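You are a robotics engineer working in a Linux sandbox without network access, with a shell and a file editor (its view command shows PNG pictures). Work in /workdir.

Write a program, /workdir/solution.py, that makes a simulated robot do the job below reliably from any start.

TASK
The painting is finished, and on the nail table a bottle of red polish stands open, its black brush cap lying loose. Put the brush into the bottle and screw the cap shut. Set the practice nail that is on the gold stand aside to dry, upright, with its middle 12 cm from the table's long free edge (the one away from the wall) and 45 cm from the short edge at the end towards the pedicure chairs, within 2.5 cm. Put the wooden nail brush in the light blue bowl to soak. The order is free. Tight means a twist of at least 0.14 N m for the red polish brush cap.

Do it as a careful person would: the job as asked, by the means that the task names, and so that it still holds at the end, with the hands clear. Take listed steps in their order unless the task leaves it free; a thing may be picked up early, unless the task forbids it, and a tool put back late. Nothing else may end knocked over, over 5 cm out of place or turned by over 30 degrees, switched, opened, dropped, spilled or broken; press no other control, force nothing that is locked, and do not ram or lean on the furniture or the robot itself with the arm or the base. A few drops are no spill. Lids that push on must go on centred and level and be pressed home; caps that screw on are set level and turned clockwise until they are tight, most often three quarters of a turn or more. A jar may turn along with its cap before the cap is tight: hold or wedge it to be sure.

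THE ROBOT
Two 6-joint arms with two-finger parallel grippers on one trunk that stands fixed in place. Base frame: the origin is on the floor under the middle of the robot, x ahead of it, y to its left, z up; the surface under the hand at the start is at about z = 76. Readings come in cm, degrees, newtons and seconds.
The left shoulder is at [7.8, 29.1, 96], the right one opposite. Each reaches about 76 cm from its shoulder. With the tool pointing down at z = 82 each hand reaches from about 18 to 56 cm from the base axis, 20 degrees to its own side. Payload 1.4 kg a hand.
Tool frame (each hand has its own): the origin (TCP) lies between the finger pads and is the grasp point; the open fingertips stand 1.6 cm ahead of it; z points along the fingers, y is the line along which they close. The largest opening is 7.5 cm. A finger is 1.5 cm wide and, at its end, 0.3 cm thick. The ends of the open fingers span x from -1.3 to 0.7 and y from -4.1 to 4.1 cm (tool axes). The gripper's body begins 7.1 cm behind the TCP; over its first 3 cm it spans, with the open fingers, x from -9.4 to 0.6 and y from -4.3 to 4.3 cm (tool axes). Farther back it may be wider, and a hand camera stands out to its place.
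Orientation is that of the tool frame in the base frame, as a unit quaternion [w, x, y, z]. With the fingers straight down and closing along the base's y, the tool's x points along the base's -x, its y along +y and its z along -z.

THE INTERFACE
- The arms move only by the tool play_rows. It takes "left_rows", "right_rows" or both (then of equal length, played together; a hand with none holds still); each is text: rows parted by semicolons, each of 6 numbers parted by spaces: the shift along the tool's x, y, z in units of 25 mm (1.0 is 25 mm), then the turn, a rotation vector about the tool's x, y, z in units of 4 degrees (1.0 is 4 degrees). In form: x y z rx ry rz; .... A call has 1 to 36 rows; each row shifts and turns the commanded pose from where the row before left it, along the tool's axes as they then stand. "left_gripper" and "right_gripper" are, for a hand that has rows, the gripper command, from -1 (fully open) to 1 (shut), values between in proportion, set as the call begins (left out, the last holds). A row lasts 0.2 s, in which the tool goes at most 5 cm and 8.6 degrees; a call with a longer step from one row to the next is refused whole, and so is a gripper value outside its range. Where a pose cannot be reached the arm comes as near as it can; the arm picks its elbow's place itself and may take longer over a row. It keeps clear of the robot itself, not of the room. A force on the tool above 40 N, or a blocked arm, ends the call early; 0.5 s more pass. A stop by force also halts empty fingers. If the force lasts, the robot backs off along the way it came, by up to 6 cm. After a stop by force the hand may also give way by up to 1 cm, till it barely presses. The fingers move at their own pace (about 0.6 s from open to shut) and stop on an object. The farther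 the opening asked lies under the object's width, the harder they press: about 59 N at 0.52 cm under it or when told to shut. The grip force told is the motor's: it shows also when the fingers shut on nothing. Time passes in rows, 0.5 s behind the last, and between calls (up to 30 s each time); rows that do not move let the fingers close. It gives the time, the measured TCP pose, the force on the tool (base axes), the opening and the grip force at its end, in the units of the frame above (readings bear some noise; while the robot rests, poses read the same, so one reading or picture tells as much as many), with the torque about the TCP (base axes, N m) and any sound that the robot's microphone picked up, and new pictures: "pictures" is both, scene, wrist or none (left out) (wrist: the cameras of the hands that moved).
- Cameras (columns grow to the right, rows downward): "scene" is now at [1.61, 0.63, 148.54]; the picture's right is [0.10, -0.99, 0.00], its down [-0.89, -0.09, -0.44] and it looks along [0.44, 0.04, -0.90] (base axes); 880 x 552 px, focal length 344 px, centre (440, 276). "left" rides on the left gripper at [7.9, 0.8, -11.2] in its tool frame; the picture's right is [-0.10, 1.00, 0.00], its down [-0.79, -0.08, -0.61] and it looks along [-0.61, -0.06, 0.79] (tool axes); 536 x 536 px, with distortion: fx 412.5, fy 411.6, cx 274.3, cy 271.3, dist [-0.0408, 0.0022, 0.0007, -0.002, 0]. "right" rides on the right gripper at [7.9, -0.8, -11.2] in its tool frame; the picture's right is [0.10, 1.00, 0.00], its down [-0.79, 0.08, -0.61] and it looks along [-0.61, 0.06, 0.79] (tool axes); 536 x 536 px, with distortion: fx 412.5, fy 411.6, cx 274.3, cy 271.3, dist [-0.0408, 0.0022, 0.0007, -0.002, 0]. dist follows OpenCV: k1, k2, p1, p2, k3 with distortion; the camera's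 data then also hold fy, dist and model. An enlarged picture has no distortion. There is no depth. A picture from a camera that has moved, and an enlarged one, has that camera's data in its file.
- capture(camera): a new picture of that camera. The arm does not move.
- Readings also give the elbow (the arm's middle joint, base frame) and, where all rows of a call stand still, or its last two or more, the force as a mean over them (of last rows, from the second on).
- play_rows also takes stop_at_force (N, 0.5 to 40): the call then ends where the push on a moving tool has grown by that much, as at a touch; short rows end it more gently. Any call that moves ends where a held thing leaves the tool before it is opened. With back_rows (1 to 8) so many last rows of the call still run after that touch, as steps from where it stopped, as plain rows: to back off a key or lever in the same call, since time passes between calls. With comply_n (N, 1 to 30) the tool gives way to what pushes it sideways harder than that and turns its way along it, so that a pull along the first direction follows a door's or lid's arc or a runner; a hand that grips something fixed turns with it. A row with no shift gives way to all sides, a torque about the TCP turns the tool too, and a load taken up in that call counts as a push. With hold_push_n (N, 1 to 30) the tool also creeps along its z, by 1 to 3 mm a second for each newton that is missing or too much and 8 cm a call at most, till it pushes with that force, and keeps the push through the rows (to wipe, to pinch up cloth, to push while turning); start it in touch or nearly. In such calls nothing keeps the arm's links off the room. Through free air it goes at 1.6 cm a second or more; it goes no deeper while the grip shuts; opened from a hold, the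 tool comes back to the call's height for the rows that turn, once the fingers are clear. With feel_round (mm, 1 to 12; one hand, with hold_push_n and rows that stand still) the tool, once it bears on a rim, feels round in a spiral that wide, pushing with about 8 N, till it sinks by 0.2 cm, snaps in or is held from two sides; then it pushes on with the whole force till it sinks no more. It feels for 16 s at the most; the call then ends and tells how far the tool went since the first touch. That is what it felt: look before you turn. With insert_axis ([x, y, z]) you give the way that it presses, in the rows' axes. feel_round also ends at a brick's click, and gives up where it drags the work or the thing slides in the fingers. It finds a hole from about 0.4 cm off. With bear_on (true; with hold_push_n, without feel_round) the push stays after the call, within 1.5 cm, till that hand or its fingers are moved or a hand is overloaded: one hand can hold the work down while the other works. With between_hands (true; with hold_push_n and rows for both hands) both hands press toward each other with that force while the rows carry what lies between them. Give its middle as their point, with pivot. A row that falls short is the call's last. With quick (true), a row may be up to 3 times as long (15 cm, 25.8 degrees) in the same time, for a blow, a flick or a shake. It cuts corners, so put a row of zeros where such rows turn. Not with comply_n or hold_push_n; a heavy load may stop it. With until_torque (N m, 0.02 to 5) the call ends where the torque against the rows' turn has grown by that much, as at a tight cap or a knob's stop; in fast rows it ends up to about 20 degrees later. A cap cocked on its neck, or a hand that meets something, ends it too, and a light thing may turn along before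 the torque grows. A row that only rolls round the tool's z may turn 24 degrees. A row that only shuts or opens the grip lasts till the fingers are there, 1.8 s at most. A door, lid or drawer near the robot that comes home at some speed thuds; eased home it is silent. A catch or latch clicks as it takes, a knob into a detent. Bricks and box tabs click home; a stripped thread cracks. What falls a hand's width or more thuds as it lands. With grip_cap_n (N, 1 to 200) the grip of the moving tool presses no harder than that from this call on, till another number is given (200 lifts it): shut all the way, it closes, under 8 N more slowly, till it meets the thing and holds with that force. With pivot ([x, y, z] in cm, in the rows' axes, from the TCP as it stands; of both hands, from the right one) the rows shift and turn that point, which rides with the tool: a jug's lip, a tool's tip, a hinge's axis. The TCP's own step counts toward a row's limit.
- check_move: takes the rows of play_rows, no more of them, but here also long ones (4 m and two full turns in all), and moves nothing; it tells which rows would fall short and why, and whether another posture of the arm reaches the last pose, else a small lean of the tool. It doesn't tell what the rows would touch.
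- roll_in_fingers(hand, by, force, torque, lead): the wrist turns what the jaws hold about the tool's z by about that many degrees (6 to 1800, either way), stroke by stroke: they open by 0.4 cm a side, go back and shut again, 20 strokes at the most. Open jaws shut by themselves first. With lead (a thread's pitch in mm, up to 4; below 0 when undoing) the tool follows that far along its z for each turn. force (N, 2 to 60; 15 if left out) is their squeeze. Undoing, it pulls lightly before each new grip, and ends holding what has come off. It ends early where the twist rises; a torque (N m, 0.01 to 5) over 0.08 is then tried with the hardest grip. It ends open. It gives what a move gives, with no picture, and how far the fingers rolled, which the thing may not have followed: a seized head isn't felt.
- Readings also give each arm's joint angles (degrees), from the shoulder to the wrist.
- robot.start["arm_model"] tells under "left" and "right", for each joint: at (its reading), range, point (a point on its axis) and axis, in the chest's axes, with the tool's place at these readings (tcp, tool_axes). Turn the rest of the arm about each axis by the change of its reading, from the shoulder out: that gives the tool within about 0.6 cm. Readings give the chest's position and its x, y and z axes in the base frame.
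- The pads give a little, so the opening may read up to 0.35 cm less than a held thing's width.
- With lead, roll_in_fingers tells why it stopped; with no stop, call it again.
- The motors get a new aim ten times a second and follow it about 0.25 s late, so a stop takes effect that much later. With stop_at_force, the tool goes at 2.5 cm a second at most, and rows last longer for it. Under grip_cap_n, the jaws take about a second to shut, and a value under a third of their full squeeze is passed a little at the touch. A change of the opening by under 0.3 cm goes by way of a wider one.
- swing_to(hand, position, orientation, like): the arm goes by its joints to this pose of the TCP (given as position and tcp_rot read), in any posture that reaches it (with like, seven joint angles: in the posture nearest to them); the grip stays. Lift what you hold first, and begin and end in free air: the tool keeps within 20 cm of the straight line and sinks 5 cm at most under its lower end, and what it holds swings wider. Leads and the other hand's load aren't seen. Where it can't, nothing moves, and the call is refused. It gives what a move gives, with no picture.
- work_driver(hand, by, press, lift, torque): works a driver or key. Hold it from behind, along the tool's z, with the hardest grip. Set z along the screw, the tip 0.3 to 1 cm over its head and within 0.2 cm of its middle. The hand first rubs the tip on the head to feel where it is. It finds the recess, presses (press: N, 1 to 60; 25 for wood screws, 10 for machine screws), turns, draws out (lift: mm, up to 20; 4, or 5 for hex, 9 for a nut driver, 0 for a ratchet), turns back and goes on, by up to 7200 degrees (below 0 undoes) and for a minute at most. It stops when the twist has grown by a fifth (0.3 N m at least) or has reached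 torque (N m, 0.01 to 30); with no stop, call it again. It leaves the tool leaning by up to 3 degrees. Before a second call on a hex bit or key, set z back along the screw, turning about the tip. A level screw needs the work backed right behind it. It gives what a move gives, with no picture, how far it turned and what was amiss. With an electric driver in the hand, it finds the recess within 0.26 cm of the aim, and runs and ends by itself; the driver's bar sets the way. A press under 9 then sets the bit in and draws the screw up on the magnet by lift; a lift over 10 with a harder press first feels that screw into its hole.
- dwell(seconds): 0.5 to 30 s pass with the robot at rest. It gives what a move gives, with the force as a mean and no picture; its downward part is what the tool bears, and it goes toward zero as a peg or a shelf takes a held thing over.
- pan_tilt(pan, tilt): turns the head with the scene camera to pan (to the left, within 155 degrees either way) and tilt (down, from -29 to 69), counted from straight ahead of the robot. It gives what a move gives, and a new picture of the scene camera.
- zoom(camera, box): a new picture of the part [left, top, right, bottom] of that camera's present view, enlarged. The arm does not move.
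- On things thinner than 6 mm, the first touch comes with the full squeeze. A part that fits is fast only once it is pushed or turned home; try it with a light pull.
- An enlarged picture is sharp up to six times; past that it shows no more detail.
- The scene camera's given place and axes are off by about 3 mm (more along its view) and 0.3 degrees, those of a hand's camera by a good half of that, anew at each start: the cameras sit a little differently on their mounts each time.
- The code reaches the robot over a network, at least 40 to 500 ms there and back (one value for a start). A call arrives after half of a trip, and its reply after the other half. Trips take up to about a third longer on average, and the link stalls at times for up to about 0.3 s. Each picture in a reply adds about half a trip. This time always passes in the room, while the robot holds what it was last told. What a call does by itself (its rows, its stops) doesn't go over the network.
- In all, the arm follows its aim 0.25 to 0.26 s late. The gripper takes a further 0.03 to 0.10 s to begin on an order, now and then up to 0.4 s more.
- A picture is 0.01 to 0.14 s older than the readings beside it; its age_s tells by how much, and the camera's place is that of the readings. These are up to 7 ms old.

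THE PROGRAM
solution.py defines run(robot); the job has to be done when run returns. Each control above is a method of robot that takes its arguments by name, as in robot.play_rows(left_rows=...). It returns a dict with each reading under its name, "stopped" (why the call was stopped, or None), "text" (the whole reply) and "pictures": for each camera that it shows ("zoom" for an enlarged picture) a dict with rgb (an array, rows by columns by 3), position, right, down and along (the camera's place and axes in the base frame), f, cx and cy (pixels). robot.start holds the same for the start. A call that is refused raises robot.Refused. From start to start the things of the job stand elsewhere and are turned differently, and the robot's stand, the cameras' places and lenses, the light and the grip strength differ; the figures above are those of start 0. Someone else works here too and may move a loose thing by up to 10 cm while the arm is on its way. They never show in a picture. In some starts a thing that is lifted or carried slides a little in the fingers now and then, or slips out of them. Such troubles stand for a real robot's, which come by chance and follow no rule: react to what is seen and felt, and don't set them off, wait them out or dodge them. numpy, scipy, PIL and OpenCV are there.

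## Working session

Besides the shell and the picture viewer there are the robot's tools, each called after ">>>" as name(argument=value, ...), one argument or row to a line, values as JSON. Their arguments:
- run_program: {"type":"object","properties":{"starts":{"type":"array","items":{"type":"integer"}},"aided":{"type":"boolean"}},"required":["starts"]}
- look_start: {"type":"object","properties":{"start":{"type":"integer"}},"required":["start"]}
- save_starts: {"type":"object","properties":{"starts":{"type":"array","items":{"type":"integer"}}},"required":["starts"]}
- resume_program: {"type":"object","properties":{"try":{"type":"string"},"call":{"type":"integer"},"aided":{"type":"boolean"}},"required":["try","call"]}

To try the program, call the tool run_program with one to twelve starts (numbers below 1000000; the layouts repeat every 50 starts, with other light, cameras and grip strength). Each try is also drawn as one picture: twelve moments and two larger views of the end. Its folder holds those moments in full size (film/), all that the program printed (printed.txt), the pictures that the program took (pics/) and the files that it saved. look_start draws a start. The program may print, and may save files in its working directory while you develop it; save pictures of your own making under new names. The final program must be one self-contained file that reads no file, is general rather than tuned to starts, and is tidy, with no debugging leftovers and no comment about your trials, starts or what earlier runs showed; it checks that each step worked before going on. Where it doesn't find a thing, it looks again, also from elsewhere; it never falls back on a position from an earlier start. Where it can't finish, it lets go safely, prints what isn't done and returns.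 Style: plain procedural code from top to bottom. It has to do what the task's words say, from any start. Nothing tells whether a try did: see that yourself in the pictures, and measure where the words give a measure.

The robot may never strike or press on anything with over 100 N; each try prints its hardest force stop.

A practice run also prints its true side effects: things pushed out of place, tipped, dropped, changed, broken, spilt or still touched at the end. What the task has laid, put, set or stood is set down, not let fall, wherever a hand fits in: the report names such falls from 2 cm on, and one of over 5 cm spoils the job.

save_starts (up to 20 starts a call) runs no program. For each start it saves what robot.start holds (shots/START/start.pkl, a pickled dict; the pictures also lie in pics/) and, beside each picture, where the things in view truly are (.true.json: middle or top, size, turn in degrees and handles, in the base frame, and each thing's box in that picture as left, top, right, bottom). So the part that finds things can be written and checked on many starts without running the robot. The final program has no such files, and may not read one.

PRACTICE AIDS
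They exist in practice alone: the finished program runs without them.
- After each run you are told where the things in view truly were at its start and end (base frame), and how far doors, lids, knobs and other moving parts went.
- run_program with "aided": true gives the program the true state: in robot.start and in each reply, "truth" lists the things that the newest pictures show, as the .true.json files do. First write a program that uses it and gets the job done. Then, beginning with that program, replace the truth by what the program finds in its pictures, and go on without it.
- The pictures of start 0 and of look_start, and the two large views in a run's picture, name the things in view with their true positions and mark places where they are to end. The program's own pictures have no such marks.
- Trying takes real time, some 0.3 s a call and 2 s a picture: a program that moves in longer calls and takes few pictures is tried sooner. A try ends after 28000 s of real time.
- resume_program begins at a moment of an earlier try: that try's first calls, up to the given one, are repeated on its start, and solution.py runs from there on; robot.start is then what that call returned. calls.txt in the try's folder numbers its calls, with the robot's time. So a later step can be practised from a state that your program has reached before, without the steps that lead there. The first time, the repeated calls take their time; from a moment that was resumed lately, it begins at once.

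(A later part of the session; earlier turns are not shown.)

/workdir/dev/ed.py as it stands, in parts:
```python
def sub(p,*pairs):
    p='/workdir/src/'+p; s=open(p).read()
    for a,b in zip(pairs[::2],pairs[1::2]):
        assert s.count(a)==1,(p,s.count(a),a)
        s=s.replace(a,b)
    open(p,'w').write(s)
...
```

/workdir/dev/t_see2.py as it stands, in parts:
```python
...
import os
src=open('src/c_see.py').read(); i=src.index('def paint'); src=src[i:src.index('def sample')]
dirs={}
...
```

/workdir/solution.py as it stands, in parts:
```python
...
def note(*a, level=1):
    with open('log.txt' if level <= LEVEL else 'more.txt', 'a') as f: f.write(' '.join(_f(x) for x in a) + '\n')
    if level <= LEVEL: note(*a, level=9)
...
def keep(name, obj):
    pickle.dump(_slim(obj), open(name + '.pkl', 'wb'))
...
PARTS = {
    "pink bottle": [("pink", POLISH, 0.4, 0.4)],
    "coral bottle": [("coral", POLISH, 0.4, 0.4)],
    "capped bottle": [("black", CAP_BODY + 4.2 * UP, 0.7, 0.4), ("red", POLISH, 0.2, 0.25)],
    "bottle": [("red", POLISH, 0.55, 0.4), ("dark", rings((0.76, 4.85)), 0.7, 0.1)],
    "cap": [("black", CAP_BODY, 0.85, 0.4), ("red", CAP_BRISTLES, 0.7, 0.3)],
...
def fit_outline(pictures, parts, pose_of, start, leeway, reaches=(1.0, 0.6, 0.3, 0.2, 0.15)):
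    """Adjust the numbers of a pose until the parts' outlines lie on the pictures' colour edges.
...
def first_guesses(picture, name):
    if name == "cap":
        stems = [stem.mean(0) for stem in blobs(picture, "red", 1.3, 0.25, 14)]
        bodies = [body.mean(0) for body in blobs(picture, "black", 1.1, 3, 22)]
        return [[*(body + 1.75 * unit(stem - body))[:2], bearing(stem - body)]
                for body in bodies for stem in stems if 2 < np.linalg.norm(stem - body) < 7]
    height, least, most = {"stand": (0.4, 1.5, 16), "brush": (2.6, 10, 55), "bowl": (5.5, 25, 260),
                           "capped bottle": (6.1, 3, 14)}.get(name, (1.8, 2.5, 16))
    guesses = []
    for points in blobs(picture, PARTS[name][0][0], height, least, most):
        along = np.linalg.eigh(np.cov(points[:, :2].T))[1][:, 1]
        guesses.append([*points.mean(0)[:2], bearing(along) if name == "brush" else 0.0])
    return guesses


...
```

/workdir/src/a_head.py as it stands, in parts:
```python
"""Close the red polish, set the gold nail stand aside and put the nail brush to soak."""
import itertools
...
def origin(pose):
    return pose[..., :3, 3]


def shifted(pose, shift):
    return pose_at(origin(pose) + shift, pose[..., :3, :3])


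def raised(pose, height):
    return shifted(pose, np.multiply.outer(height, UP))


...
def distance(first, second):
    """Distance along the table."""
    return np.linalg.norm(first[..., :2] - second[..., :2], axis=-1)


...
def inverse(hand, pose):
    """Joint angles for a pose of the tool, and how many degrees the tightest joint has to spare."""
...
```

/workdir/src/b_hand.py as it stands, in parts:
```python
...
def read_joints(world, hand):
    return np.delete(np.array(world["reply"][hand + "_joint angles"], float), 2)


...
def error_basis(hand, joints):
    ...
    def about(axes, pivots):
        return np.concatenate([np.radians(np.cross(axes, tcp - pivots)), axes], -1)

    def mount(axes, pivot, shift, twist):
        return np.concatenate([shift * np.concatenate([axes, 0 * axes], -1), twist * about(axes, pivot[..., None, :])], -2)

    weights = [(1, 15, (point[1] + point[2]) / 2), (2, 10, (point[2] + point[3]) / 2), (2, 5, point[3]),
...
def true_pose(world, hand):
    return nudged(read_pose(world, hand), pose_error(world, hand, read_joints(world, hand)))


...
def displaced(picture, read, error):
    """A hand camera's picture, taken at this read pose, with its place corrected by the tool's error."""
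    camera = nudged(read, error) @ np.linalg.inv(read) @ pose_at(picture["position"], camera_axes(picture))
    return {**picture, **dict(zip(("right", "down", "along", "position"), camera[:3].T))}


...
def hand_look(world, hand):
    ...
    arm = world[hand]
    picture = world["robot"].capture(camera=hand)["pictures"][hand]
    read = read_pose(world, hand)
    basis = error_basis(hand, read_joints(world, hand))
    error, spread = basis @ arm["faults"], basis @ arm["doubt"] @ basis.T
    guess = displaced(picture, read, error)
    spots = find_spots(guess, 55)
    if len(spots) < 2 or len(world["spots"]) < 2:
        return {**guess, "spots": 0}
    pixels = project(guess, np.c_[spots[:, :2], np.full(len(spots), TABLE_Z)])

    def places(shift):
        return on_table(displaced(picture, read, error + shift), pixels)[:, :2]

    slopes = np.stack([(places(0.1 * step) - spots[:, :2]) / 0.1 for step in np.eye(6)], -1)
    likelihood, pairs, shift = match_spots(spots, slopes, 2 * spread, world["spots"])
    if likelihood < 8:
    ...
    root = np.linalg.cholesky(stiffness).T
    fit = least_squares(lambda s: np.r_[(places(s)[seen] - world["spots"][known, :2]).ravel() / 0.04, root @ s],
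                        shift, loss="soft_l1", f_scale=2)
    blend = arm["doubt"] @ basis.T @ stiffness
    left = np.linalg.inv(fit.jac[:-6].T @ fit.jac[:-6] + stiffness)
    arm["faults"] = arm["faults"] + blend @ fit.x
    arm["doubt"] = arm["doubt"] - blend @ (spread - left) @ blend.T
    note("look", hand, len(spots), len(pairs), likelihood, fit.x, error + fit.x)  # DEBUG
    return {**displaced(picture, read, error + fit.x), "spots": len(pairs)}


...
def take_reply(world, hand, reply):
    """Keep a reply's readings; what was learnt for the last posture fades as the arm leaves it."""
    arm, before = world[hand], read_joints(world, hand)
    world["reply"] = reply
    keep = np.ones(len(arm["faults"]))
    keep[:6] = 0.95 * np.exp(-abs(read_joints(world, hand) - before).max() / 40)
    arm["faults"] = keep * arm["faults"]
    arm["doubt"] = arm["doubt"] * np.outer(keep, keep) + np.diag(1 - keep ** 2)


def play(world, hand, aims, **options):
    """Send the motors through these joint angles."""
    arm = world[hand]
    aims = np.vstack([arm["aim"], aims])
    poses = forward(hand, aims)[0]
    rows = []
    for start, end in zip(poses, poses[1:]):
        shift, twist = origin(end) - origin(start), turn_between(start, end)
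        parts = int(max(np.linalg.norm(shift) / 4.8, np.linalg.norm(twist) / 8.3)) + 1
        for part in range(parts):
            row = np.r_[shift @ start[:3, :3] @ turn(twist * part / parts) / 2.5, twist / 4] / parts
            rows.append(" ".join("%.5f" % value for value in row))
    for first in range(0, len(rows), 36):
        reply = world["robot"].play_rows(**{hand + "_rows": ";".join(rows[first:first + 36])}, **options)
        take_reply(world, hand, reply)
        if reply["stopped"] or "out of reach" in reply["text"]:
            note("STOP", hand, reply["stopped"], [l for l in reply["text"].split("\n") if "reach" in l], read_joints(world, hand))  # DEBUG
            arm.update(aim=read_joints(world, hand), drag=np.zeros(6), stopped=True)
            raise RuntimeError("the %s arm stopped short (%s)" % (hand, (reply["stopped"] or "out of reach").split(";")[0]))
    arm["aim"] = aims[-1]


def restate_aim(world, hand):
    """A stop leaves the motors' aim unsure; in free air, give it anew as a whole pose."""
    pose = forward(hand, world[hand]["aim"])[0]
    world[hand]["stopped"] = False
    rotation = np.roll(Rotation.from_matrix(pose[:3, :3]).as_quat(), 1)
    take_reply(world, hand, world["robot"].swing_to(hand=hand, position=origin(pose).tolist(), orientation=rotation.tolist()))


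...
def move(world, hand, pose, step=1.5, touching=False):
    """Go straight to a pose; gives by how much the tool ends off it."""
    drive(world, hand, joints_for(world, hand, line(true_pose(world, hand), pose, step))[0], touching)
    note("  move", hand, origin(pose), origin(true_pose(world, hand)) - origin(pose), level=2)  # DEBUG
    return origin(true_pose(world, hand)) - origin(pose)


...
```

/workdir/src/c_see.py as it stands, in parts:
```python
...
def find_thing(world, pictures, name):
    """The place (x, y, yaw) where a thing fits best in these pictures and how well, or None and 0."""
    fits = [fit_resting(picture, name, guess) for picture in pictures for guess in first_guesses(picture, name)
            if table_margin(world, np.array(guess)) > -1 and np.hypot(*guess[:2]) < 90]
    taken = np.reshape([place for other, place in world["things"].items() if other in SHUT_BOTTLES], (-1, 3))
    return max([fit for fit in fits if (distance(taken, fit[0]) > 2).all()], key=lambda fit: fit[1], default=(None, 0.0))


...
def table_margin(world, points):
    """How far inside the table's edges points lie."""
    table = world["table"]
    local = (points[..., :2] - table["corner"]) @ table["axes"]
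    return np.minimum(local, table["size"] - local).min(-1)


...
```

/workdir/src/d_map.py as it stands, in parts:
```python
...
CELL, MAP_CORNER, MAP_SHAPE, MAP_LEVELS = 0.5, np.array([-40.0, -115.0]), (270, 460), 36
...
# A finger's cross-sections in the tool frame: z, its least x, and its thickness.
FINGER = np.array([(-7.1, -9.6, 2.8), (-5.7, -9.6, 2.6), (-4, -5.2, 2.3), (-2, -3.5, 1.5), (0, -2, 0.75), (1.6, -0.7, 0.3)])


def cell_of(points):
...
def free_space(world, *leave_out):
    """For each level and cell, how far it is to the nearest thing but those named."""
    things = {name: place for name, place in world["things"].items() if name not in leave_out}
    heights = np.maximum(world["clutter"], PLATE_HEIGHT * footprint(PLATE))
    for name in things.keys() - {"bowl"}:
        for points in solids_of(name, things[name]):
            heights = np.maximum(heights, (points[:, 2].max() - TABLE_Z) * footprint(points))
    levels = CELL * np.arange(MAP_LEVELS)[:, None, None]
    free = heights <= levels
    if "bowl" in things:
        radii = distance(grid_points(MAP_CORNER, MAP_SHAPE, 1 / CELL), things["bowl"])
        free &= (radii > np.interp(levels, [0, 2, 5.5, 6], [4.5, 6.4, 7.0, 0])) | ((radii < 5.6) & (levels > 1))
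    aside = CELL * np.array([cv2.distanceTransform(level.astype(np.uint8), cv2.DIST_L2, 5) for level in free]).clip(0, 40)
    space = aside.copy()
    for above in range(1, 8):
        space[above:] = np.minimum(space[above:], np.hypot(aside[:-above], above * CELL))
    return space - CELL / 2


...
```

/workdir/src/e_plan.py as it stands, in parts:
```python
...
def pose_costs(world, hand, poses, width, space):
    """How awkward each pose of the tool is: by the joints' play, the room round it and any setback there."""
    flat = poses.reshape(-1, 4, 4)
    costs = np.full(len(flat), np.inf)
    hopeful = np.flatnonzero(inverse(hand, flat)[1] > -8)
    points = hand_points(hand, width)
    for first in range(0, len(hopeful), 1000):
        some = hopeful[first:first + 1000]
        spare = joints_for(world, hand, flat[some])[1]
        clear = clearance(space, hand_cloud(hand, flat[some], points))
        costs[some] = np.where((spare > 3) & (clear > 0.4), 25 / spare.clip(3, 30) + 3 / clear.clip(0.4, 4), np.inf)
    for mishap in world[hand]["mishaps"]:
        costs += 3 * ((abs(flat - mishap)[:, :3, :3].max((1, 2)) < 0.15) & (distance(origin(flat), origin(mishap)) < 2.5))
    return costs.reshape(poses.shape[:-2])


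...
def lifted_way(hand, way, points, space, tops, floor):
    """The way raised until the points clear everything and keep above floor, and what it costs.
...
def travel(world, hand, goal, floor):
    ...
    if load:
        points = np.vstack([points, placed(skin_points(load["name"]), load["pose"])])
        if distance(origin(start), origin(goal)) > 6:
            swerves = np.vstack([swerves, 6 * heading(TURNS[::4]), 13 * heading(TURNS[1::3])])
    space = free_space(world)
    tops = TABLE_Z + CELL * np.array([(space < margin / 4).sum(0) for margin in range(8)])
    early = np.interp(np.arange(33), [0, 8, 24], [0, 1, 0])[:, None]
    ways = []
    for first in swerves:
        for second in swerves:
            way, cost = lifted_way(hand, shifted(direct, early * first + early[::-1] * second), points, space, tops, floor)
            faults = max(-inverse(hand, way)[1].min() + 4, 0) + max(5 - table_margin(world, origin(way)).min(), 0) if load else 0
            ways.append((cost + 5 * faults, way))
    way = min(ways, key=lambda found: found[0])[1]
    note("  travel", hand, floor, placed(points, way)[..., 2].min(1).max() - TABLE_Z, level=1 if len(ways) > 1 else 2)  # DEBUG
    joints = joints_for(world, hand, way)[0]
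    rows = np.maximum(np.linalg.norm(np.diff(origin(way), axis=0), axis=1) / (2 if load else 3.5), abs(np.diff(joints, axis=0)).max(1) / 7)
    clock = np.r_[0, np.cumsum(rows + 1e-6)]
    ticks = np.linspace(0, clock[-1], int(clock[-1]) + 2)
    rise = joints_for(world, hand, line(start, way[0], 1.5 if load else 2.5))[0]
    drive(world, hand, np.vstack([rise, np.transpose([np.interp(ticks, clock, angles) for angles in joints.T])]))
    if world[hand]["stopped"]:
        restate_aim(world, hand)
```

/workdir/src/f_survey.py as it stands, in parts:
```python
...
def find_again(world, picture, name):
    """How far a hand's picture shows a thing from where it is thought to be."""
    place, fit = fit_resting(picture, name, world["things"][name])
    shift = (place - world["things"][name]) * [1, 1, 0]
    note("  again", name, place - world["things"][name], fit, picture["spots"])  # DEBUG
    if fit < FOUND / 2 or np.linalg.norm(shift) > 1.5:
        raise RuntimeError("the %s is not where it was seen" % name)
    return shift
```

```bash
cd /workdir; cat src/g_work.py src/z_run.py
```

```text
# ---------------------------------------------------------------- taking and setting down

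LOW = 2.0  # a load is carried at this height where nothing is in its way
EMPTY = 0.6  # fingers that shut farther than this hold nothing


def pick_up(world, hand, name, source, grasp):
    hold, pose = HOLDS[name], source @ grasp
    travel(world, hand, pose, HIGH)
    set_fingers(world, hand, hold["opening"])
    watch(world, hand)
    move(world, hand, raised(pose, 4.5))
    shift = find_again(world, watch(world, hand), name)
    pose, source = shifted(pose, shift), shifted(source, shift)
    settle(world, hand, raised(pose, 4), 0.4)
    settle(world, hand, raised(pose, 1.2), 0.25)
    if np.linalg.norm(move(world, hand, raised(pose, -TOUCH), 0.5, touching=True)) > 0.9:
        raise RuntimeError("the fingers do not get down round the " + name)
    del world["things"][name]
    width = set_fingers(world, hand, 0, hold["squeeze"])
    note(" grip", name, width, origin(true_pose(world, hand)) - origin(pose))  # DEBUG
    if not hold["widths"][0] < width < hold["widths"][1]:
        set_fingers(world, hand, hold["opening"])
        raise RuntimeError("the fingers have not got hold of the " + name)
    world[hand]["load"] = {"name": name, "pose": np.linalg.inv(grasp), "source": source, "tries": 0}


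def check_load(world, hand):
    name = world[hand]["load"]["name"]
    if opening(world, hand) < EMPTY:
        raise RuntimeError("the %s has slipped out of the fingers" % name)


def tool_for(world, hand, target):
    """The pose of the tool that gives its load the target pose."""
    return target @ np.linalg.inv(world[hand]["load"]["pose"])


def release(world, hand):
    name = world[hand]["load"]["name"]
    set_fingers(world, hand, min(HOLDS[name]["opening"], LEAVING))
    world[hand]["load"] = None
    move(world, hand, raised(true_pose(world, hand), 5), 1.0)


def set_down(world, hand, target, floor=LOW, beyond=TOUCH):
    pose = tool_for(world, hand, target)
    travel(world, hand, pose, floor)
    check_load(world, hand)
    watch(world, hand)
    settle(world, hand, raised(pose, 1.5), 0.3)
    miss = move(world, hand, raised(pose, -beyond), 0.4, touching=True)
    note(" down", miss)  # DEBUG
    release(world, hand)


def carry(world, name, targets, into=None):
    """Take a thing a stage on its way; gives hand and target if it is now held for the last one."""
    room = plan_room(world, name)
    if room:
        (name, hand, source, grasp, target), final = room, False
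    else:
        hand, source, grasp, target, final = plan_carry(world, name, targets, into)
    pick_up(world, hand, name, source, grasp)
    if final:
        return hand, target
    if room and name in SHUT_BOTTLES:
        world["eased"].add(name)
    set_down(world, hand, target)
    return None, None


def put_away(world, hand):
    """Set a hand's load down on a place that is seen to be free, or back where it came from."""
    load = world[hand]["load"]
    name, before, clutter = load["name"], world["things"], world["clutter"]
    travel(world, hand, true_pose(world, hand), LOW)
    world["things"] = {}
    view = look_over(world)
    world["things"].pop(name, None)
    draw_map(world, [view])
    here = origin(true_pose(world, hand))
    spots = free_spots(world, free_space(world), here, here, 6, 40)[0]
    world["things"], world["clutter"] = {**before, **world["things"]}, clutter
    space = free_space(world)
    stops = np.concatenate([[load["source"]], *[spun(resting_pose(name, *spot[:2]), TURNS) for spot in spots]])
    costs = pose_costs(world, hand, tool_for(world, hand, stops), LEAVING, space)
    costs[0] = 0 if clearance(space, placed(skin_points(name), stops[0])) > 0.3 and costs[0] < 20 else 50
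    set_down(world, hand, stops[(costs + 0.1 * distance(origin(stops), here)).argmin()])


def let_go(world):
    """After a setback, free both hands of what they still hold.

    What has slipped from a low hand is on the table already, even if the fingers have caught it again."""
    if world["holder"]:
        part_hands(world)
    for hand in SIDE:
        load = world[hand]["load"]
        if load:
            slipped = "left the tool" in (world["reply"]["stopped"] or "")
            take_reply(world, hand, world["robot"].dwell(seconds=1))
            height = origin(true_pose(world, hand) @ load["pose"])[2] - origin(load["source"])[2]
            load["tries"] += 1
            if opening(world, hand) < EMPTY:
                world[hand]["load"] = None
            elif (slipped and height < LOW + 1.5) or load["tries"] > 3:
                release(world, hand)
            else:
                put_away(world, hand)


# ---------------------------------------------------------------- putting the cap on

CAP_RIM = NECK_TOP - CAP_SEAT  # this far over its seat the cap meets the neck's rim
TIP_RIM = CAP_RIM + STEM_LENGTH  # and this far over it the brush's tip does


def close_look(world, hand, point, times):
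    """An enlarged picture of a point from a hand's camera."""
    wide = hand_look(world, hand)
    read, error = read_pose(world, hand), pose_error(world, hand, read_joints(world, hand))
    return tinted(world, hand, displaced(enlarge(world, hand, wide, point, times), read, error))


def measure_cap(world, hand):
    """Find how the cap lies in the fingers."""
    tool, held = true_pose(world, hand), world[hand]["load"]["pose"]
    picture = close_look(world, hand, origin(tool @ held), 1.8)
    tool = true_pose(world, hand)

    def pose_of(numbers):
        return tool @ nudged(np.eye(4), numbers) @ held

    numbers, shares = fit_outline([picture], PARTS["cap"], pose_of, np.zeros(6), [0.5, 0.3, 0.5, 2, 8, 2],
                                  (1.0, 0.6, 0.3, 0.2, 0.12, 0.08, 0.06))
    note(" in hand", numbers, shares[0], "tilt", np.degrees(np.arccos(pose_of(numbers)[2, 2])), truth_of(world, hand, "cap"))  # DEBUG
    keep("cap%d" % world["reply"]["time_s"], (picture, tool, held, truth_of(world, hand, "cap")))  # DEBUG
    world[hand]["load"]["pose"] = nudged(np.eye(4), numbers) @ held


def sight_bottle(world, hand, foot):
    """Where a hand's camera, looking from the side, sees the middle of the bottle's foot, and whether it does."""
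    picture = close_look(world, hand, foot + 1.5 * UP, 2.8)
    found, shares = fit_outline([picture], [("reddish", POLISH_BODY)], lambda point: pose_at(point, np.eye(3)), foot,
                                [0.3, 0.3, 0.3], (0.8, 0.5, 0.3, 0.2, 0.12, 0.08))
    note(" sight", found - foot, shares[0], origin(true_pose(world, hand)) - found)  # DEBUG
    keep("sight%d" % world["reply"]["time_s"], (picture, true_pose(world, hand), world[hand]["load"], foot, truth_of(world, hand, "cap", "bottle")))  # DEBUG
    seen = shares[0, 0] > 0.25 and np.linalg.norm(found - foot) < 1.2
    return foot + seen * (found - foot) * [1, 1, 0.6], seen  # the glass blurs the polish's top and bottom


def dab(world, hand, pose, rim, depth, play, most):
    """Dab the cap down here and there round its seat until it sinks by depth past the height of rim.

    Gives the place where it did, or None. The camera tells sideways places better than near and far."""
    offsets = grid_points([-0.75, -0.75], (61, 61), 40).reshape(-1, 3) * [1, 1, 0]
    sideways = offsets @ pose[:3, 1]
    chance = np.exp(-(offsets ** 2).sum(1) / (2 * (0.12 + play) ** 2) - sideways ** 2 / (2 * 0.15 ** 2))
    bias, felt = np.zeros(3), rim

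    def go(offset, height):
        move(world, hand, shifted(pose, offset - bias + height * UP), 0.2, touching=True)
        return origin(true_pose(world, hand)) - origin(pose)

    for count in range(most):
        offset = offsets[ndimage.gaussian_filter(chance.reshape(61, 61), 25 * play).argmax()]
        go(offset, felt + 0.8)
        above = go(offset, felt + 0.3)
        error = above - offset - (felt + 0.3) * UP
        bias[2] += np.clip(error[2], -0.15, 0.15)
        below = go(offset, felt - 0.35)
        if below[2] < felt - 0.1 or count == 0:
            below = go(offset, felt - 0.8)
        if 0.28 < felt - below[2] < depth:
            below = go(offset, felt - depth - 0.6)
        note("  dab", count, offset[:2], above, below, miss_of(world, hand, pose), level=1 if below[2] < felt - 0.28 or count == 0 else 2)  # DEBUG
        if below[2] < felt - depth:
            return below * [1, 1, 0]
        if below[2] > rim + 0.6:
            break
        felt, bias = (felt + below[2]) / 2, bias + 0.5 * error * [1, 1, 0]
        chance *= 1 - 0.8 * np.exp(-(distance(offsets, above) / play) ** 4)
    return None


def seating(world, hand, foot, axes):
    """The pose of the tool at which its cap, with these axes, sits on the bottle."""
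    return tool_for(world, hand, pose_at(foot + CAP_SEAT * UP, axes))


def line_up(world, hand, foot, axes):
    """Bring the cap before the bottle, sight both, and lift the brush over the neck; gives the bottle's foot."""
    pose = seating(world, hand, foot, axes)
    outlooks = shifted(pose, (TIP_RIM - 1) * UP - np.outer([5, 3.5, 2.5], heading(bearing(pose[:3, 2]))))
    free = np.isfinite(pose_costs(world, hand, outlooks, 2.2, free_space(world)))
    outlook = outlooks[free.argmax()] if free.any() else raised(pose, TIP_RIM + 1)
    travel(world, hand, outlook, LOW)
    check_load(world, hand)
    watch(world, hand)
    move(world, hand, outlook)
    measure_cap(world, hand)
    foot = sight_bottle(world, hand, foot)[0]
    travel(world, hand, raised(seating(world, hand, foot, axes), TIP_RIM + 1.2), NECK_TOP + 1.2)
    check_places(world, scene_look(world))
    return foot


def lower_cap(world, hand, foot, axes, by_sight):
    """Feel the brush into the neck, then the cap onto it; tells whether it sits there."""
    def look():
        found, seen = sight_bottle(world, hand, foot)
        off = distance(origin(seating(world, hand, found, axes)), origin(true_pose(world, hand)))
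        return found, off < 0.75 and (seen or not by_sight)

    offset = dab(world, hand, seating(world, hand, foot, axes), TIP_RIM, 0.7, 0.2, 12)
    if offset is None:
        return False
    for most in (5, 10, 30):
        miss = move(world, hand, shifted(seating(world, hand, foot, axes), offset / 2 + 1.6 * UP), 0.25, touching=True)
        foot, in_line = look()
        if miss[2] > 0.9 or not in_line:
            return False
        if dab(world, hand, seating(world, hand, foot, axes), CAP_RIM, 0.28, 0.1, most) is not None:
            return look()[1]
    return False


def put_cap_on(world, hand, seat):
    travel(world, hand, true_pose(world, hand), LOW)
    check_load(world, hand)
    measure_cap(world, hand)
    foot, axes = origin(seat) - CAP_SEAT * UP, seat[:3, :3]
    for by_sight in (True, True, False):
        foot = line_up(world, hand, foot, axes)
        height = true_pose(world, hand)[2, 3]
        if lower_cap(world, hand, foot, axes, by_sight):
            world.update(seated=True, turned=0, tight=False)
            return release(world, hand)
        pose = true_pose(world, hand)
        move(world, hand, raised(pose, height - pose[2, 3]), 0.5, touching=True)
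    raise RuntimeError("the cap does not go down on the bottle")


# ---------------------------------------------------------------- screwing it shut

YAWS = np.arange(0.0, 360, 10)
THREAD, EARLY = 360, 240  # degrees from seated to shut: the usual, and too few
FIRM = 0.55  # N m: well over the twist that counts as tight, as the joints' friction blurs the reading


def tip_grip(foot, yaws, lean, height, back=0.0):
    """The pose with the fingertips round the bottle's axis at this height, or drawn back from there."""
    axes = tool_axes(yaws, lean)
    return pose_at(foot + height * UP - (0.8 + back) * axes[..., 2], axes)


def holding(foot, yaws):
    return tip_grip(foot, yaws, -41, 2.3)


def turning(foot, yaws, back=0.0):
    """With the same yaw, the turning hand comes from the side opposite the holding one."""
    return tip_grip(foot, yaws, 65, 6.6, back)


def plan_screwing(world):
    """The best place for the bottle, the hand that holds it, that hand's yaw, and a stroke's first and last."""
    space = free_space(world, "capped bottle")
    here = np.r_[world["things"]["capped bottle"][:2], TABLE_Z]
    feet = np.vstack([here, free_spots(world, space, here, here, 4.5, 150)[0]])[:, None]
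    trouble = 5.0 * (distance(feet, here) > 0) + 0.05 * distance(feet, here)
    plans = []
    for holder, turner in OTHER.items():
        hold = pose_costs(world, holder, holding(feet, YAWS), HOLDS["capped bottle"]["opening"], space)
        twist = np.maximum(*[pose_costs(world, turner, turning(feet, YAWS, back), 3.6, space) for back in (0, 5)])
        for first, last in ((3, -3), (3, -1), (2, -2), (1, -3)):
            steps = np.arange(first, last - 1, -1)
            costs = trouble + hold + np.max([np.roll(twist, -step, 1) for step in steps], 0) + 12 / (first - last)
            spot, yaw = np.unravel_index(costs.argmin(), costs.shape)
            plans.append((costs.min(), feet[spot, 0], holder, *(YAWS[yaw] + [0, 10 * first, 10 * last])))
    cost, *plan = min(plans, key=lambda found: found[0])
    note("screwing", cost, *plan)  # DEBUG
    if np.isinf(cost):
        raise RuntimeError("there is no place where both hands get at the bottle")
    return plan


def twist_between(world, holder):
    """The twist that the hands bear against each other."""
    return (world["reply"][OTHER[holder] + "_ft_torque"][2] - world["reply"][holder + "_ft_torque"][2]) / 2


def leave_cap(world, hand):
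    """Take the strain off the joints, then open the fingers."""
    if opening(world, hand) < 3:
        play(world, hand, [read_joints(world, hand) + world[hand]["sag"]] * 2)
        set_fingers(world, hand, 3.6)


def stroke(world, foot, first, last):
    """Grip the cap anew and turn it from one yaw to the other; tells whether the twist rose on the way."""
    holder, turner = world["holder"], OTHER[world["holder"]]
    leave_cap(world, turner)
    settle(world, turner, turning(foot, first), 0.2)
    if not 1.4 < set_fingers(world, turner, 0) < 2.5:
        raise RuntimeError("the fingers have not got hold of the cap")
    slack = max(twist_between(world, holder), 0)
    step = np.sign(last - first) * (10 if world["turned"] + first - last < THREAD - 30 else 2.5)
    state(world, turner, "grip %.2f" % slack, turning(foot, first)); world["tw"] = [slack]; world.setdefault("rel0", world["rel"][0])  # DEBUG
    for yaw in np.arange(first, last, step):
        poses = turning(foot - TOUCH * UP, yaw + step * np.arange(1, 4) / 3)
        drive(world, turner, joints_for(world, turner, poses)[0], touching=True)
        world["turned"] -= step
        world["tw"].append(twist_between(world, holder)); world["tw"][-1] > FIRM and state(world, turner, "tw %.2f" % world["tw"][-1], turning(foot, yaw))  # DEBUG
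        if twist_between(world, holder) - slack > FIRM:
            note(" firm", world["turned"], np.array(world["tw"]), world["rel0"], world["rel"][0])  # DEBUG
            return True
    note(" stroke", world["turned"], np.array(world["tw"]), level=2)  # DEBUG
    return False


def held_foot(world):
    holder = world["holder"]
    return np.r_[origin(true_pose(world, holder) @ world[holder]["load"]["pose"])[:2], TABLE_Z]


def part_hands(world):
    """Take the turning hand off the cap, then the holding one off the bottle."""
    holder, turner = world["holder"], OTHER[world["holder"]]
    if distance(origin(true_pose(world, turner)), held_foot(world)) < 3.5:
        leave_cap(world, turner)
        pose = true_pose(world, turner)
        move(world, turner, shifted(pose, -5 * pose[:3, 2]), 1.0)
    set_fingers(world, holder, HOLDS["capped bottle"]["opening"])
    world["holder"] = None
    release(world, holder)


def screw_cap(world, foot, holder, yaw, first, last):
    """Hold the bottle on the table with one hand, and turn the cap with the other until it is tight."""
    turner = OTHER[holder]
    pick_up(world, holder, "capped bottle", pose_at(foot, np.eye(3)), holding(np.zeros(3), yaw))
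    world["holder"] = holder
    ready = turning(held_foot(world), first, 5)
    travel(world, turner, ready, HIGH)
    set_fingers(world, turner, 3.6)
    watch(world, turner)
    settle(world, turner, ready, 0.4)
    mismatch = sight_bottle(world, turner, held_foot(world))[0] - held_foot(world)
    for least in (EARLY, 0):
        while not stroke(world, held_foot(world) + mismatch, first, last):
            if world["turned"] > 3 * THREAD:
                world["turned"] = 0
                raise RuntimeError("the cap does not get tight")
        if world["turned"] >= least:
            break
        while world["turned"] > -30:  # it binds early, as a cocked cap does: back it off and start the thread anew
            stroke(world, held_foot(world) + mismatch, last, first)
        world["turned"] = 0
    world["tight"] = True
    part_hands(world)


def polish_shut(world):
    return world["tight"] and "capped bottle" in world["things"] and world["home"] is None


def shift_bottle(world, place):
    hand, target = carry(world, "capped bottle", spun(resting_pose("bottle", *place[:2]), TURNS))
    if hand:
        set_down(world, hand, target)
    return hand is not None


def shut_polish(world):
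    """Do the next stage: cap on, bottle to where both hands get at it, cap tight, bottle back."""
    place = world["things"].get("capped bottle")
    if place is None:
        need(world, "bottle", "cap")
        seats = spun(raised(resting_pose("bottle", *world["things"]["bottle"]), CAP_SEAT), TURNS)
        hand, seat = carry(world, "cap", seats, "bottle")
        if hand:
            put_cap_on(world, hand, seat)
    elif world["tight"]:
        if shift_bottle(world, world["home"]):
            world["home"] = None
    else:
        foot, *grips = plan_screwing(world)
        if distance(foot, place) == 0:
            screw_cap(world, foot, *grips)
        else:
            if world["home"] is None:
                world["home"] = place
            shift_bottle(world, foot)


# ---------------------------------------------------------------- the nail brush and the practice nail

def need(world, *names):
    for name in names:
        if name not in world["things"]:
            raise RuntimeError("the %s is not found" % name)


def brush_soaks(world):
    things = world["things"]
    return {"brush", "bowl"} <= things.keys() and distance(things["brush"], things["bowl"]) < 3.5


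def soak_brush(world):
    need(world, "brush", "bowl")
    hand, target = carry(world, "brush", spun(raised(resting_pose("bowl", *world["things"]["bowl"]), 1.7), TURNS))
    if hand:
        set_down(world, hand, target, 7.5, 0.4)


def nail_dries(world):
    return "stand" in world["things"] and distance(world["things"]["stand"], drying_place(world)) < 1


def dry_nail(world):
    need(world, "stand")
    place, bottle = drying_place(world), world["things"].get("capped bottle")
    if bottle is not None and distance(bottle, place) < 4.5:
        for spot in free_spots(world, free_space(world), bottle, bottle, 6, 1)[0]:
            shift_bottle(world, spot)
        return
    hand, target = carry(world, "stand", spun(resting_pose("stand", *place), TURNS))
    if hand:
        set_down(world, hand, target)


# ---------------------------------------------------------------- the whole job

MOST_STAGES, MOST_SETBACKS = 40, 7  # in all, and in one job
JOBS = {
    "screwing the red polish shut": (polish_shut, shut_polish),
    "putting the nail brush in the bowl": (brush_soaks, soak_brush),
    "setting the practice nail aside": (nail_dries, dry_nail),
}


def new_world(robot):
    world = {"robot": robot, "reply": robot.start, "spots": np.zeros((0, 5)), "tints": {}, "table": None,
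             "things": {}, "clutter": np.zeros(MAP_SHAPE), "eased": set(),
             "holder": None, "seated": False, "turned": 0, "tight": False, "home": None}
    for hand in SIDE:
        joints = read_joints(world, hand)
        count = error_basis(hand, joints).shape[1]
        world[hand] = {"aim": joints, "drag": np.zeros(6), "sag": np.zeros(6), "stick": JOINT_STICK,
                       "faults": np.zeros(count), "doubt": np.eye(count), "load": None, "stopped": False,
                       "mishaps": []}
    return world


def run(robot):
    world = new_world(robot)
    setbacks = dict.fromkeys([*JOBS, "looking round"], 0)
    undone = list(JOBS)
    for stage in itertools.count():
        job = "looking round"
        if setbacks[job] > MOST_SETBACKS:
            break
        try:
            let_go(world)
            if world["table"] is None:
                find_table(world)
            survey(world)
            for hand in SIDE:
                if not world[hand]["faults"].any():
                    look_from_hand(world, hand)
            save_world(world)  # DEBUG
            undone = [name for name, (done, _) in JOBS.items() if not done(world)]
            job = min(undone, key=lambda name: setbacks[name] // 2, default=None)
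            if job is None or setbacks[job] > MOST_SETBACKS or stage >= MOST_STAGES:
                break
            JOBS[job][1](world)
        except (RuntimeError, robot.Refused) as setback:
            note("SETBACK", world["reply"]["time_s"], setback)  # DEBUG
            print("Setback in %s: %s." % (job, setback))
            setbacks[job] += 1
            for hand in SIDE:
                world[hand]["mishaps"].append(true_pose(world, hand))
    note("END", truth_of(world, "scene", "bottle", "cap"))  # DEBUG
    print("Not done: %s." % "; ".join(undone) if undone else "All three jobs are done.")
```

```bash
cd /workdir; cat > /tmp/ed1.py <<'EOF'
exec(open('/workdir/dev/ed.py').read())
import re
def rep(f, old, new, n=1):
    p='/workdir/src/'+f; s=open(p).read(); assert s.count(old)==n, (f, old, s.count(old)); open(p,'w').write(s.replace(old,new))
rep('b_hand.py','return {**guess, "spots": 0}','return guess',2)
rep('b_hand.py','return {**displaced(picture, read, error + fit.x), "spots": len(pairs)}','return displaced(picture, read, error + fit.x)')
rep('f_survey.py',', fit, picture["spots"])',', fit)')
rep('g_work.py','''    numbers, shares = fit_outline([picture], PARTS["cap"], pose_of, np.zeros(6), [0.5, 0.3, 0.5, 2, 8, 2],
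                                  (1.0, 0.6, 0.3, 0.2, 0.12, 0.08, 0.06))
    note(" in hand", numbers, shares[0], "tilt"''','''    numbers, _ = fit_outline([picture], PARTS["cap"], pose_of, np.zeros(6), [0.5, 0.3, 0.5, 2, 8, 2],
                             (1.0, 0.6, 0.3, 0.2, 0.12, 0.08, 0.06))
    note(" in hand", numbers, _[0], "tilt"''')
rep('g_work.py','''    miss = move(world, hand, raised(pose, -beyond), 0.4, touching=True)
    note(" down", miss)  # DEBUG
''','''    move(world, hand, raised(pose, -beyond), 0.4, touching=True)
    note(" down", origin(true_pose(world, hand)) - origin(raised(pose, -beyond)))  # DEBUG
''')
EOF
python3 /tmp/ed1.py
cat > dev/final.sh <<'EOF'
#!/bin/bash
cd /workdir; cat src/a_head.py $(ls src/[b-z]_*.py) | grep -v '# DEBUG' > solution.py; python3 -m py_compile solution.py
awk 'length > 120 {print FILENAME": "FNR": "length}' solution.py
EOF
chmod +x dev/final.sh; dev/final.sh; wc solution.py; python3 -m pyflakes solution.py; python3 -m pycodestyle --max-line-length=120 solution.py | head; grep -n "note(\|keep(\|truth\|trace(" solution.py
```

```text
solution.py: 261: 123
solution.py: 392: 124
solution.py: 401: 126
solution.py: 677: 121
solution.py: 726: 124
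solution.py: 777: 122
solution.py: 880: 122
solution.py: 1005: 123
solution.py: 1006: 129
solution.py: 1010: 139
 1656  9917 79290 solution.py
python3.13: No module named pyflakes
python3.13: No module named pycodestyle
```

```bash
cd /workdir; cat > /tmp/ed2.py <<'EOF'
def rep(f, old, new, n=1):
    p='/workdir/src/'+f; s=open(p).read(); assert s.count(old)==n, (f, old, s.count(old)); open(p,'w').write(s.replace(old,new))
rep('a_head.py','"""Close the red polish, set the gold nail stand aside and put the nail brush to soak."""',
'''"""Screw the red polish shut, put the nail brush to soak and set the practice nail aside to dry.

The work goes in stages. Before each one the things are found anew in the pictures, which also shows
whether the last stage worked. The arms' readings are only roughly true, so each hand is steered by
comparing the spots of polish that its camera sees on the table with those that the scene camera sees.
"""''')
rep('b_hand.py','''        return np.concatenate([shift * np.concatenate([axes, 0 * axes], -1), twist * about(axes, pivot[..., None, :])], -2)
''','''        slides = np.concatenate([axes, 0 * axes], -1)
        return np.concatenate([shift * slides, twist * about(axes, pivot[..., None, :])], -2)
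''')
rep('b_hand.py','''            raise RuntimeError("the %s arm stopped short (%s)" % (hand, (reply["stopped"] or "out of reach").split(";")[0]))
''','''            reason = (reply["stopped"] or "out of reach").split(";")[0]
            raise RuntimeError("the %s arm stopped short (%s)" % (hand, reason))
''')
rep('b_hand.py','''    take_reply(world, hand, world["robot"].swing_to(hand=hand, position=origin(pose).tolist(), orientation=rotation.tolist()))
''','''    reply = world["robot"].swing_to(hand=hand, position=origin(pose).tolist(), orientation=rotation.tolist())
    take_reply(world, hand, reply)
''')
rep('b_hand.py','''    keep = np.ones(len(arm["faults"]))
    keep[:6] = 0.95 * np.exp(-abs(read_joints(world, hand) - before).max() / 40)
    arm["faults"] = keep * arm["faults"]
    arm["doubt"] = arm["doubt"] * np.outer(keep, keep) + np.diag(1 - keep ** 2)
''','''    kept = np.ones(len(arm["faults"]))
    kept[:6] = 0.95 * np.exp(-abs(read_joints(world, hand) - before).max() / 40)
    arm["faults"] = kept * arm["faults"]
    arm["doubt"] = arm["doubt"] * np.outer(kept, kept) + np.diag(1 - kept ** 2)
''')
rep('c_see.py','''    return max([fit for fit in fits if (distance(taken, fit[0]) > 2).all()], key=lambda fit: fit[1], default=(None, 0.0))
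''','''    fits = [fit for fit in fits if (distance(taken, fit[0]) > 2).all()]
    return max(fits, key=lambda fit: fit[1], default=(None, 0.0))
''')
rep('d_map.py','''FINGER = np.array([(-7.1, -9.6, 2.8), (-5.7, -9.6, 2.6), (-4, -5.2, 2.3), (-2, -3.5, 1.5), (0, -2, 0.75), (1.6, -0.7, 0.3)])
''','''FINGER = np.array([(-7.1, -9.6, 2.8), (-5.7, -9.6, 2.6), (-4, -5.2, 2.3),
                   (-2, -3.5, 1.5), (0, -2, 0.75), (1.6, -0.7, 0.3)])
''')
rep('d_map.py','''    aside = CELL * np.array([cv2.distanceTransform(level.astype(np.uint8), cv2.DIST_L2, 5) for level in free]).clip(0, 40)
''','''    aside = np.array([cv2.distanceTransform(level.astype(np.uint8), cv2.DIST_L2, 5) for level in free])
    aside = CELL * aside.clip(0, 40)
''')
rep('e_plan.py','''        costs += 3 * ((abs(flat - mishap)[:, :3, :3].max((1, 2)) < 0.15) & (distance(origin(flat), origin(mishap)) < 2.5))
''','''        alike = abs(flat - mishap)[:, :3, :3].max((1, 2)) < 0.15
        costs += 3 * (alike & (distance(origin(flat), origin(mishap)) < 2.5))
''')
rep('e_plan.py','''    for first in swerves:
        for second in swerves:
            way, cost = lifted_way(hand, shifted(direct, early * first + early[::-1] * second), points, space, tops, floor)
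            faults = max(-inverse(hand, way)[1].min() + 4, 0) + max(5 - table_margin(world, origin(way)).min(), 0) if load else 0
            ways.append((cost + 5 * faults, way))
''','''    for first, second in itertools.product(swerves, swerves):
        bent = shifted(direct, early * first + early[::-1] * second)
        way, cost = lifted_way(hand, bent, points, space, tops, floor)
        if load:
            cost += 5 * (max(4 - inverse(hand, way)[1].min(), 0) + max(5 - table_margin(world, origin(way)).min(), 0))
        ways.append((cost, way))
''')
rep('e_plan.py','''    rows = np.maximum(np.linalg.norm(np.diff(origin(way), axis=0), axis=1) / (2 if load else 3.5), abs(np.diff(joints, axis=0)).max(1) / 7)
''','''    lengths = np.linalg.norm(np.diff(origin(way), axis=0), axis=1)
    rows = np.maximum(lengths / (2 if load else 3.5), abs(np.diff(joints, axis=0)).max(1) / 7)
''')
rep('z_run.py','except (RuntimeError, robot.Refused) as setback:','except (RuntimeError, ValueError, robot.Refused) as setback:')
EOF
python3 /tmp/ed2.py; dev/final.sh
cat > /tmp/chk.py <<'EOF'
import ast, builtins, re
src=open('/workdir/solution.py').read(); t=ast.parse(src)
top=set()
for n in t.body:
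    if isinstance(n, ast.FunctionDef): top.add(n.name)
    elif isinstance(n,(ast.Import,ast.ImportFrom)): top|={(a.asname or a.name) for a in n.names}
    else: top|={x.id for x in ast.walk(n) if isinstance(x,ast.Name) and isinstance(x.ctx,ast.Store)}
loads=[x.id for x in ast.walk(t) if isinstance(x,ast.Name) and isinstance(x.ctx,ast.Load)]
print('unused top', top-set(loads))
for n in t.body:
    if isinstance(n, ast.FunctionDef):
        st={x.id for x in ast.walk(n) if isinstance(x,ast.Name) and isinstance(x.ctx,ast.Store)}|{a.arg for a in ast.walk(n) if isinstance(a,ast.arg)}|{f.name for f in ast.walk(n) if isinstance(f,ast.FunctionDef) and f is not n}
        ld={x.id for x in ast.walk(n) if isinstance(x,ast.Name) and isinstance(x.ctx,ast.Load)}
        if st-ld-{'_'}: print(n.name,'unused',st-ld-{'_'})
        if ld-st-top-set(dir(builtins)): print(n.name,'undefined',ld-st-top-set(dir(builtins)))
        if st&top: print(n.name,'shadows',st&top)
print('blank runs', [m.start() for m in re.finditer(r'\n\n\n\n',src)])
print(sorted(set(re.findall(r'(?:world|arm|load)\["(\w+)"\]',src))))
EOF
python3 /tmp/chk.py; grep -n "JOINT_SPRING\|\"towel\"\|\"dark\"" solution.py
```

```text
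unused top {'JOINT_SPRING'}
outline_edges shadows {'run'}
blobs unused {'count'}
lifted_way shadows {'run'}
dab shadows {'play'}
run undefined {'setback'}
blank runs []
['aim', 'bare', 'clutter', 'doubt', 'drag', 'eased', 'faults', 'holder', 'home', 'name', 'pose', 'reply', 'robot', 'sag', 'seated', 'source', 'spots', 'stick', 'table', 'things', 'tight', 'tints', 'tries', 'turned']
24:JOINT_SPRING = np.radians([80.0, 80, 80, 10, 10, 10])  # N m for each degree that a joint is off its aim
487:    "bottle": [("red", POLISH, 0.55, 0.4), ("dark", rings((0.76, 4.85)), 0.7, 0.1)],
554:            "towel": lambda: [red - 0.01, 0.14 - red, -0.04 - blue, (light + 0.65) / 3],
562:            "dark": lambda: [0.55 - np.exp(light), 0.5 - red],
752:        hidden = (paint(view, "table") < 0) & (paint(view, "towel") < 0)
```

```bash
cd /workdir; cat > /tmp/ed3.py <<'EOF'
import re
def rep(f, old, new, n=1):
    p='/workdir/src/'+f; s=open(p).read(); assert s.count(old)==n, (f, old, s.count(old)); open(p,'w').write(s.replace(old,new))
def ren(f, fn, old, new):
    p='/workdir/src/'+f; s=open(p).read(); a=s.index('def %s('%fn); b=s.index('\n\n\n',a)
    open(p,'w').write(s[:a]+re.sub(r'\b%s\b'%old,new,s[a:b])+s[b:])
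rep('a_head.py','JOINT_SPRING = np.radians([80.0, 80, 80, 10, 10, 10])  # N m for each degree that a joint is off its aim\n','')
ren('c_see.py','outline_edges','run','arc')
ren('c_see.py','blobs','count','_')
ren('e_plan.py','lifted_way','run','gone')
ren('g_work.py','dab','play','slack')
EOF
python3 /tmp/ed3.py; dev/final.sh; python3 /tmp/chk.py; sed -n 1,30p solution.py; sed -n 225,245p solution.py; tail -50 solution.py; cp solution.py dev/final_v1.py
```

```text
unused top {'run'}
run undefined {'setback'}
blank runs []
['aim', 'bare', 'clutter', 'doubt', 'drag', 'eased', 'faults', 'holder', 'home', 'name', 'pose', 'reply', 'robot', 'sag', 'seated', 'source', 'spots', 'stick', 'table', 'things', 'tight', 'tints', 'tries', 'turned']
"""Screw the red polish shut, put the nail brush to soak and set the practice nail aside to dry.

The work goes in stages. Before each one the things are found anew in the pictures, which also shows
whether the last stage worked. The arms' readings are only roughly true, so each hand is steered by
comparing the spots of polish that its camera sees on the table with those that the scene camera sees.
"""
import itertools

import cv2
import numpy as np
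from scipy import ndimage
from scipy.optimize import least_squares
from scipy.spatial.transform import Rotation

# Lengths are in cm and angles in degrees, in the base frame unless said otherwise.
TABLE_Z, TOP_THICKNESS = 76.0, 2.5
UP = np.array([0.0, 0.0, 1.0])
SIDE = {"left": 1, "right": -1}
OTHER = {"left": "right", "right": "left"}

JOINT_LOW = np.array([-148.0, -88, 2, -88, 2, -118])
JOINT_HIGH = np.array([173.0, 118, 175, 88, 178, 118])
JOINT_STICK = np.array([0.13, 0.55, 0.45, 0.28, 0.28, 0.25])  # how far friction holds a joint back
UPPER_ARM, FOREARM, FOREARM_BEND, WRIST, HAND, CRANK = 26.4, 25.22, 13.76, 7.4, 16.64, 4.41


# ---------------------------------------------------------------- geometry

def unit(v):
    return v / np.linalg.norm(v, axis=-1, keepdims=True)
    return np.array(spots).reshape(-1, 5)


def enlarge(world, camera, picture, point, times):
    """An enlarged picture round a point; the picture tells how that camera stands now."""
    size = np.array(picture["rgb"].shape[1::-1], float)
    half = size / times / 2
    middle = np.clip(project(picture, point), half, size - half)
    box = [int(round(v)) for v in np.r_[middle - half, middle + half]]
    return world["robot"].zoom(camera=camera, box=box)["pictures"]["zoom"]


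# ---------------------------------------------------------------- where the hands truly are

def read_joints(world, hand):
    return np.delete(np.array(world["reply"][hand + "_joint angles"], float), 2)


def read_pose(world, hand):
    w, x, y, z = world["reply"][hand + "_tcp_rot"]
    return pose_at(world["reply"][hand + "_position"], Rotation.from_quat([x, y, z, w]).as_matrix())
# ---------------------------------------------------------------- the whole job

MOST_STAGES, MOST_SETBACKS = 40, 7  # in all, and in one job
JOBS = {
    "screwing the red polish shut": (polish_shut, shut_polish),
    "putting the nail brush in the bowl": (brush_soaks, soak_brush),
    "setting the practice nail aside": (nail_dries, dry_nail),
}


def new_world(robot):
    world = {"robot": robot, "reply": robot.start, "spots": np.zeros((0, 5)), "tints": {}, "table": None,
             "things": {}, "clutter": np.zeros(MAP_SHAPE), "eased": set(),
             "holder": None, "seated": False, "turned": 0, "tight": False, "home": None}
    for hand in SIDE:
        joints = read_joints(world, hand)
        count = error_basis(hand, joints).shape[1]
        world[hand] = {"aim": joints, "drag": np.zeros(6), "sag": np.zeros(6), "stick": JOINT_STICK,
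                       "faults": np.zeros(count), "doubt": np.eye(count), "load": None, "stopped": False,
                       "mishaps": []}
    return world


def run(robot):
    world = new_world(robot)
    setbacks = dict.fromkeys([*JOBS, "looking round"], 0)
    undone = list(JOBS)
    for stage in itertools.count():
        job = "looking round"
        if setbacks[job] > MOST_SETBACKS:
            break
        try:
            let_go(world)
            if world["table"] is None:
                find_table(world)
            survey(world)
            for hand in SIDE:
                if not world[hand]["faults"].any():
                    look_from_hand(world, hand)
            undone = [name for name, (done, _) in JOBS.items() if not done(world)]
            job = min(undone, key=lambda name: setbacks[name] // 2, default=None)
            if job is None or setbacks[job] > MOST_SETBACKS or stage >= MOST_STAGES:
                break
            JOBS[job][1](world)
        except (RuntimeError, ValueError, robot.Refused) as setback:
            print("Setback in %s: %s." % (job, setback))
            setbacks[job] += 1
            for hand in SIDE:
                world[hand]["mishaps"].append(true_pose(world, hand))
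    print("Not done: %s." % "; ".join(undone) if undone else "All three jobs are done.")
```

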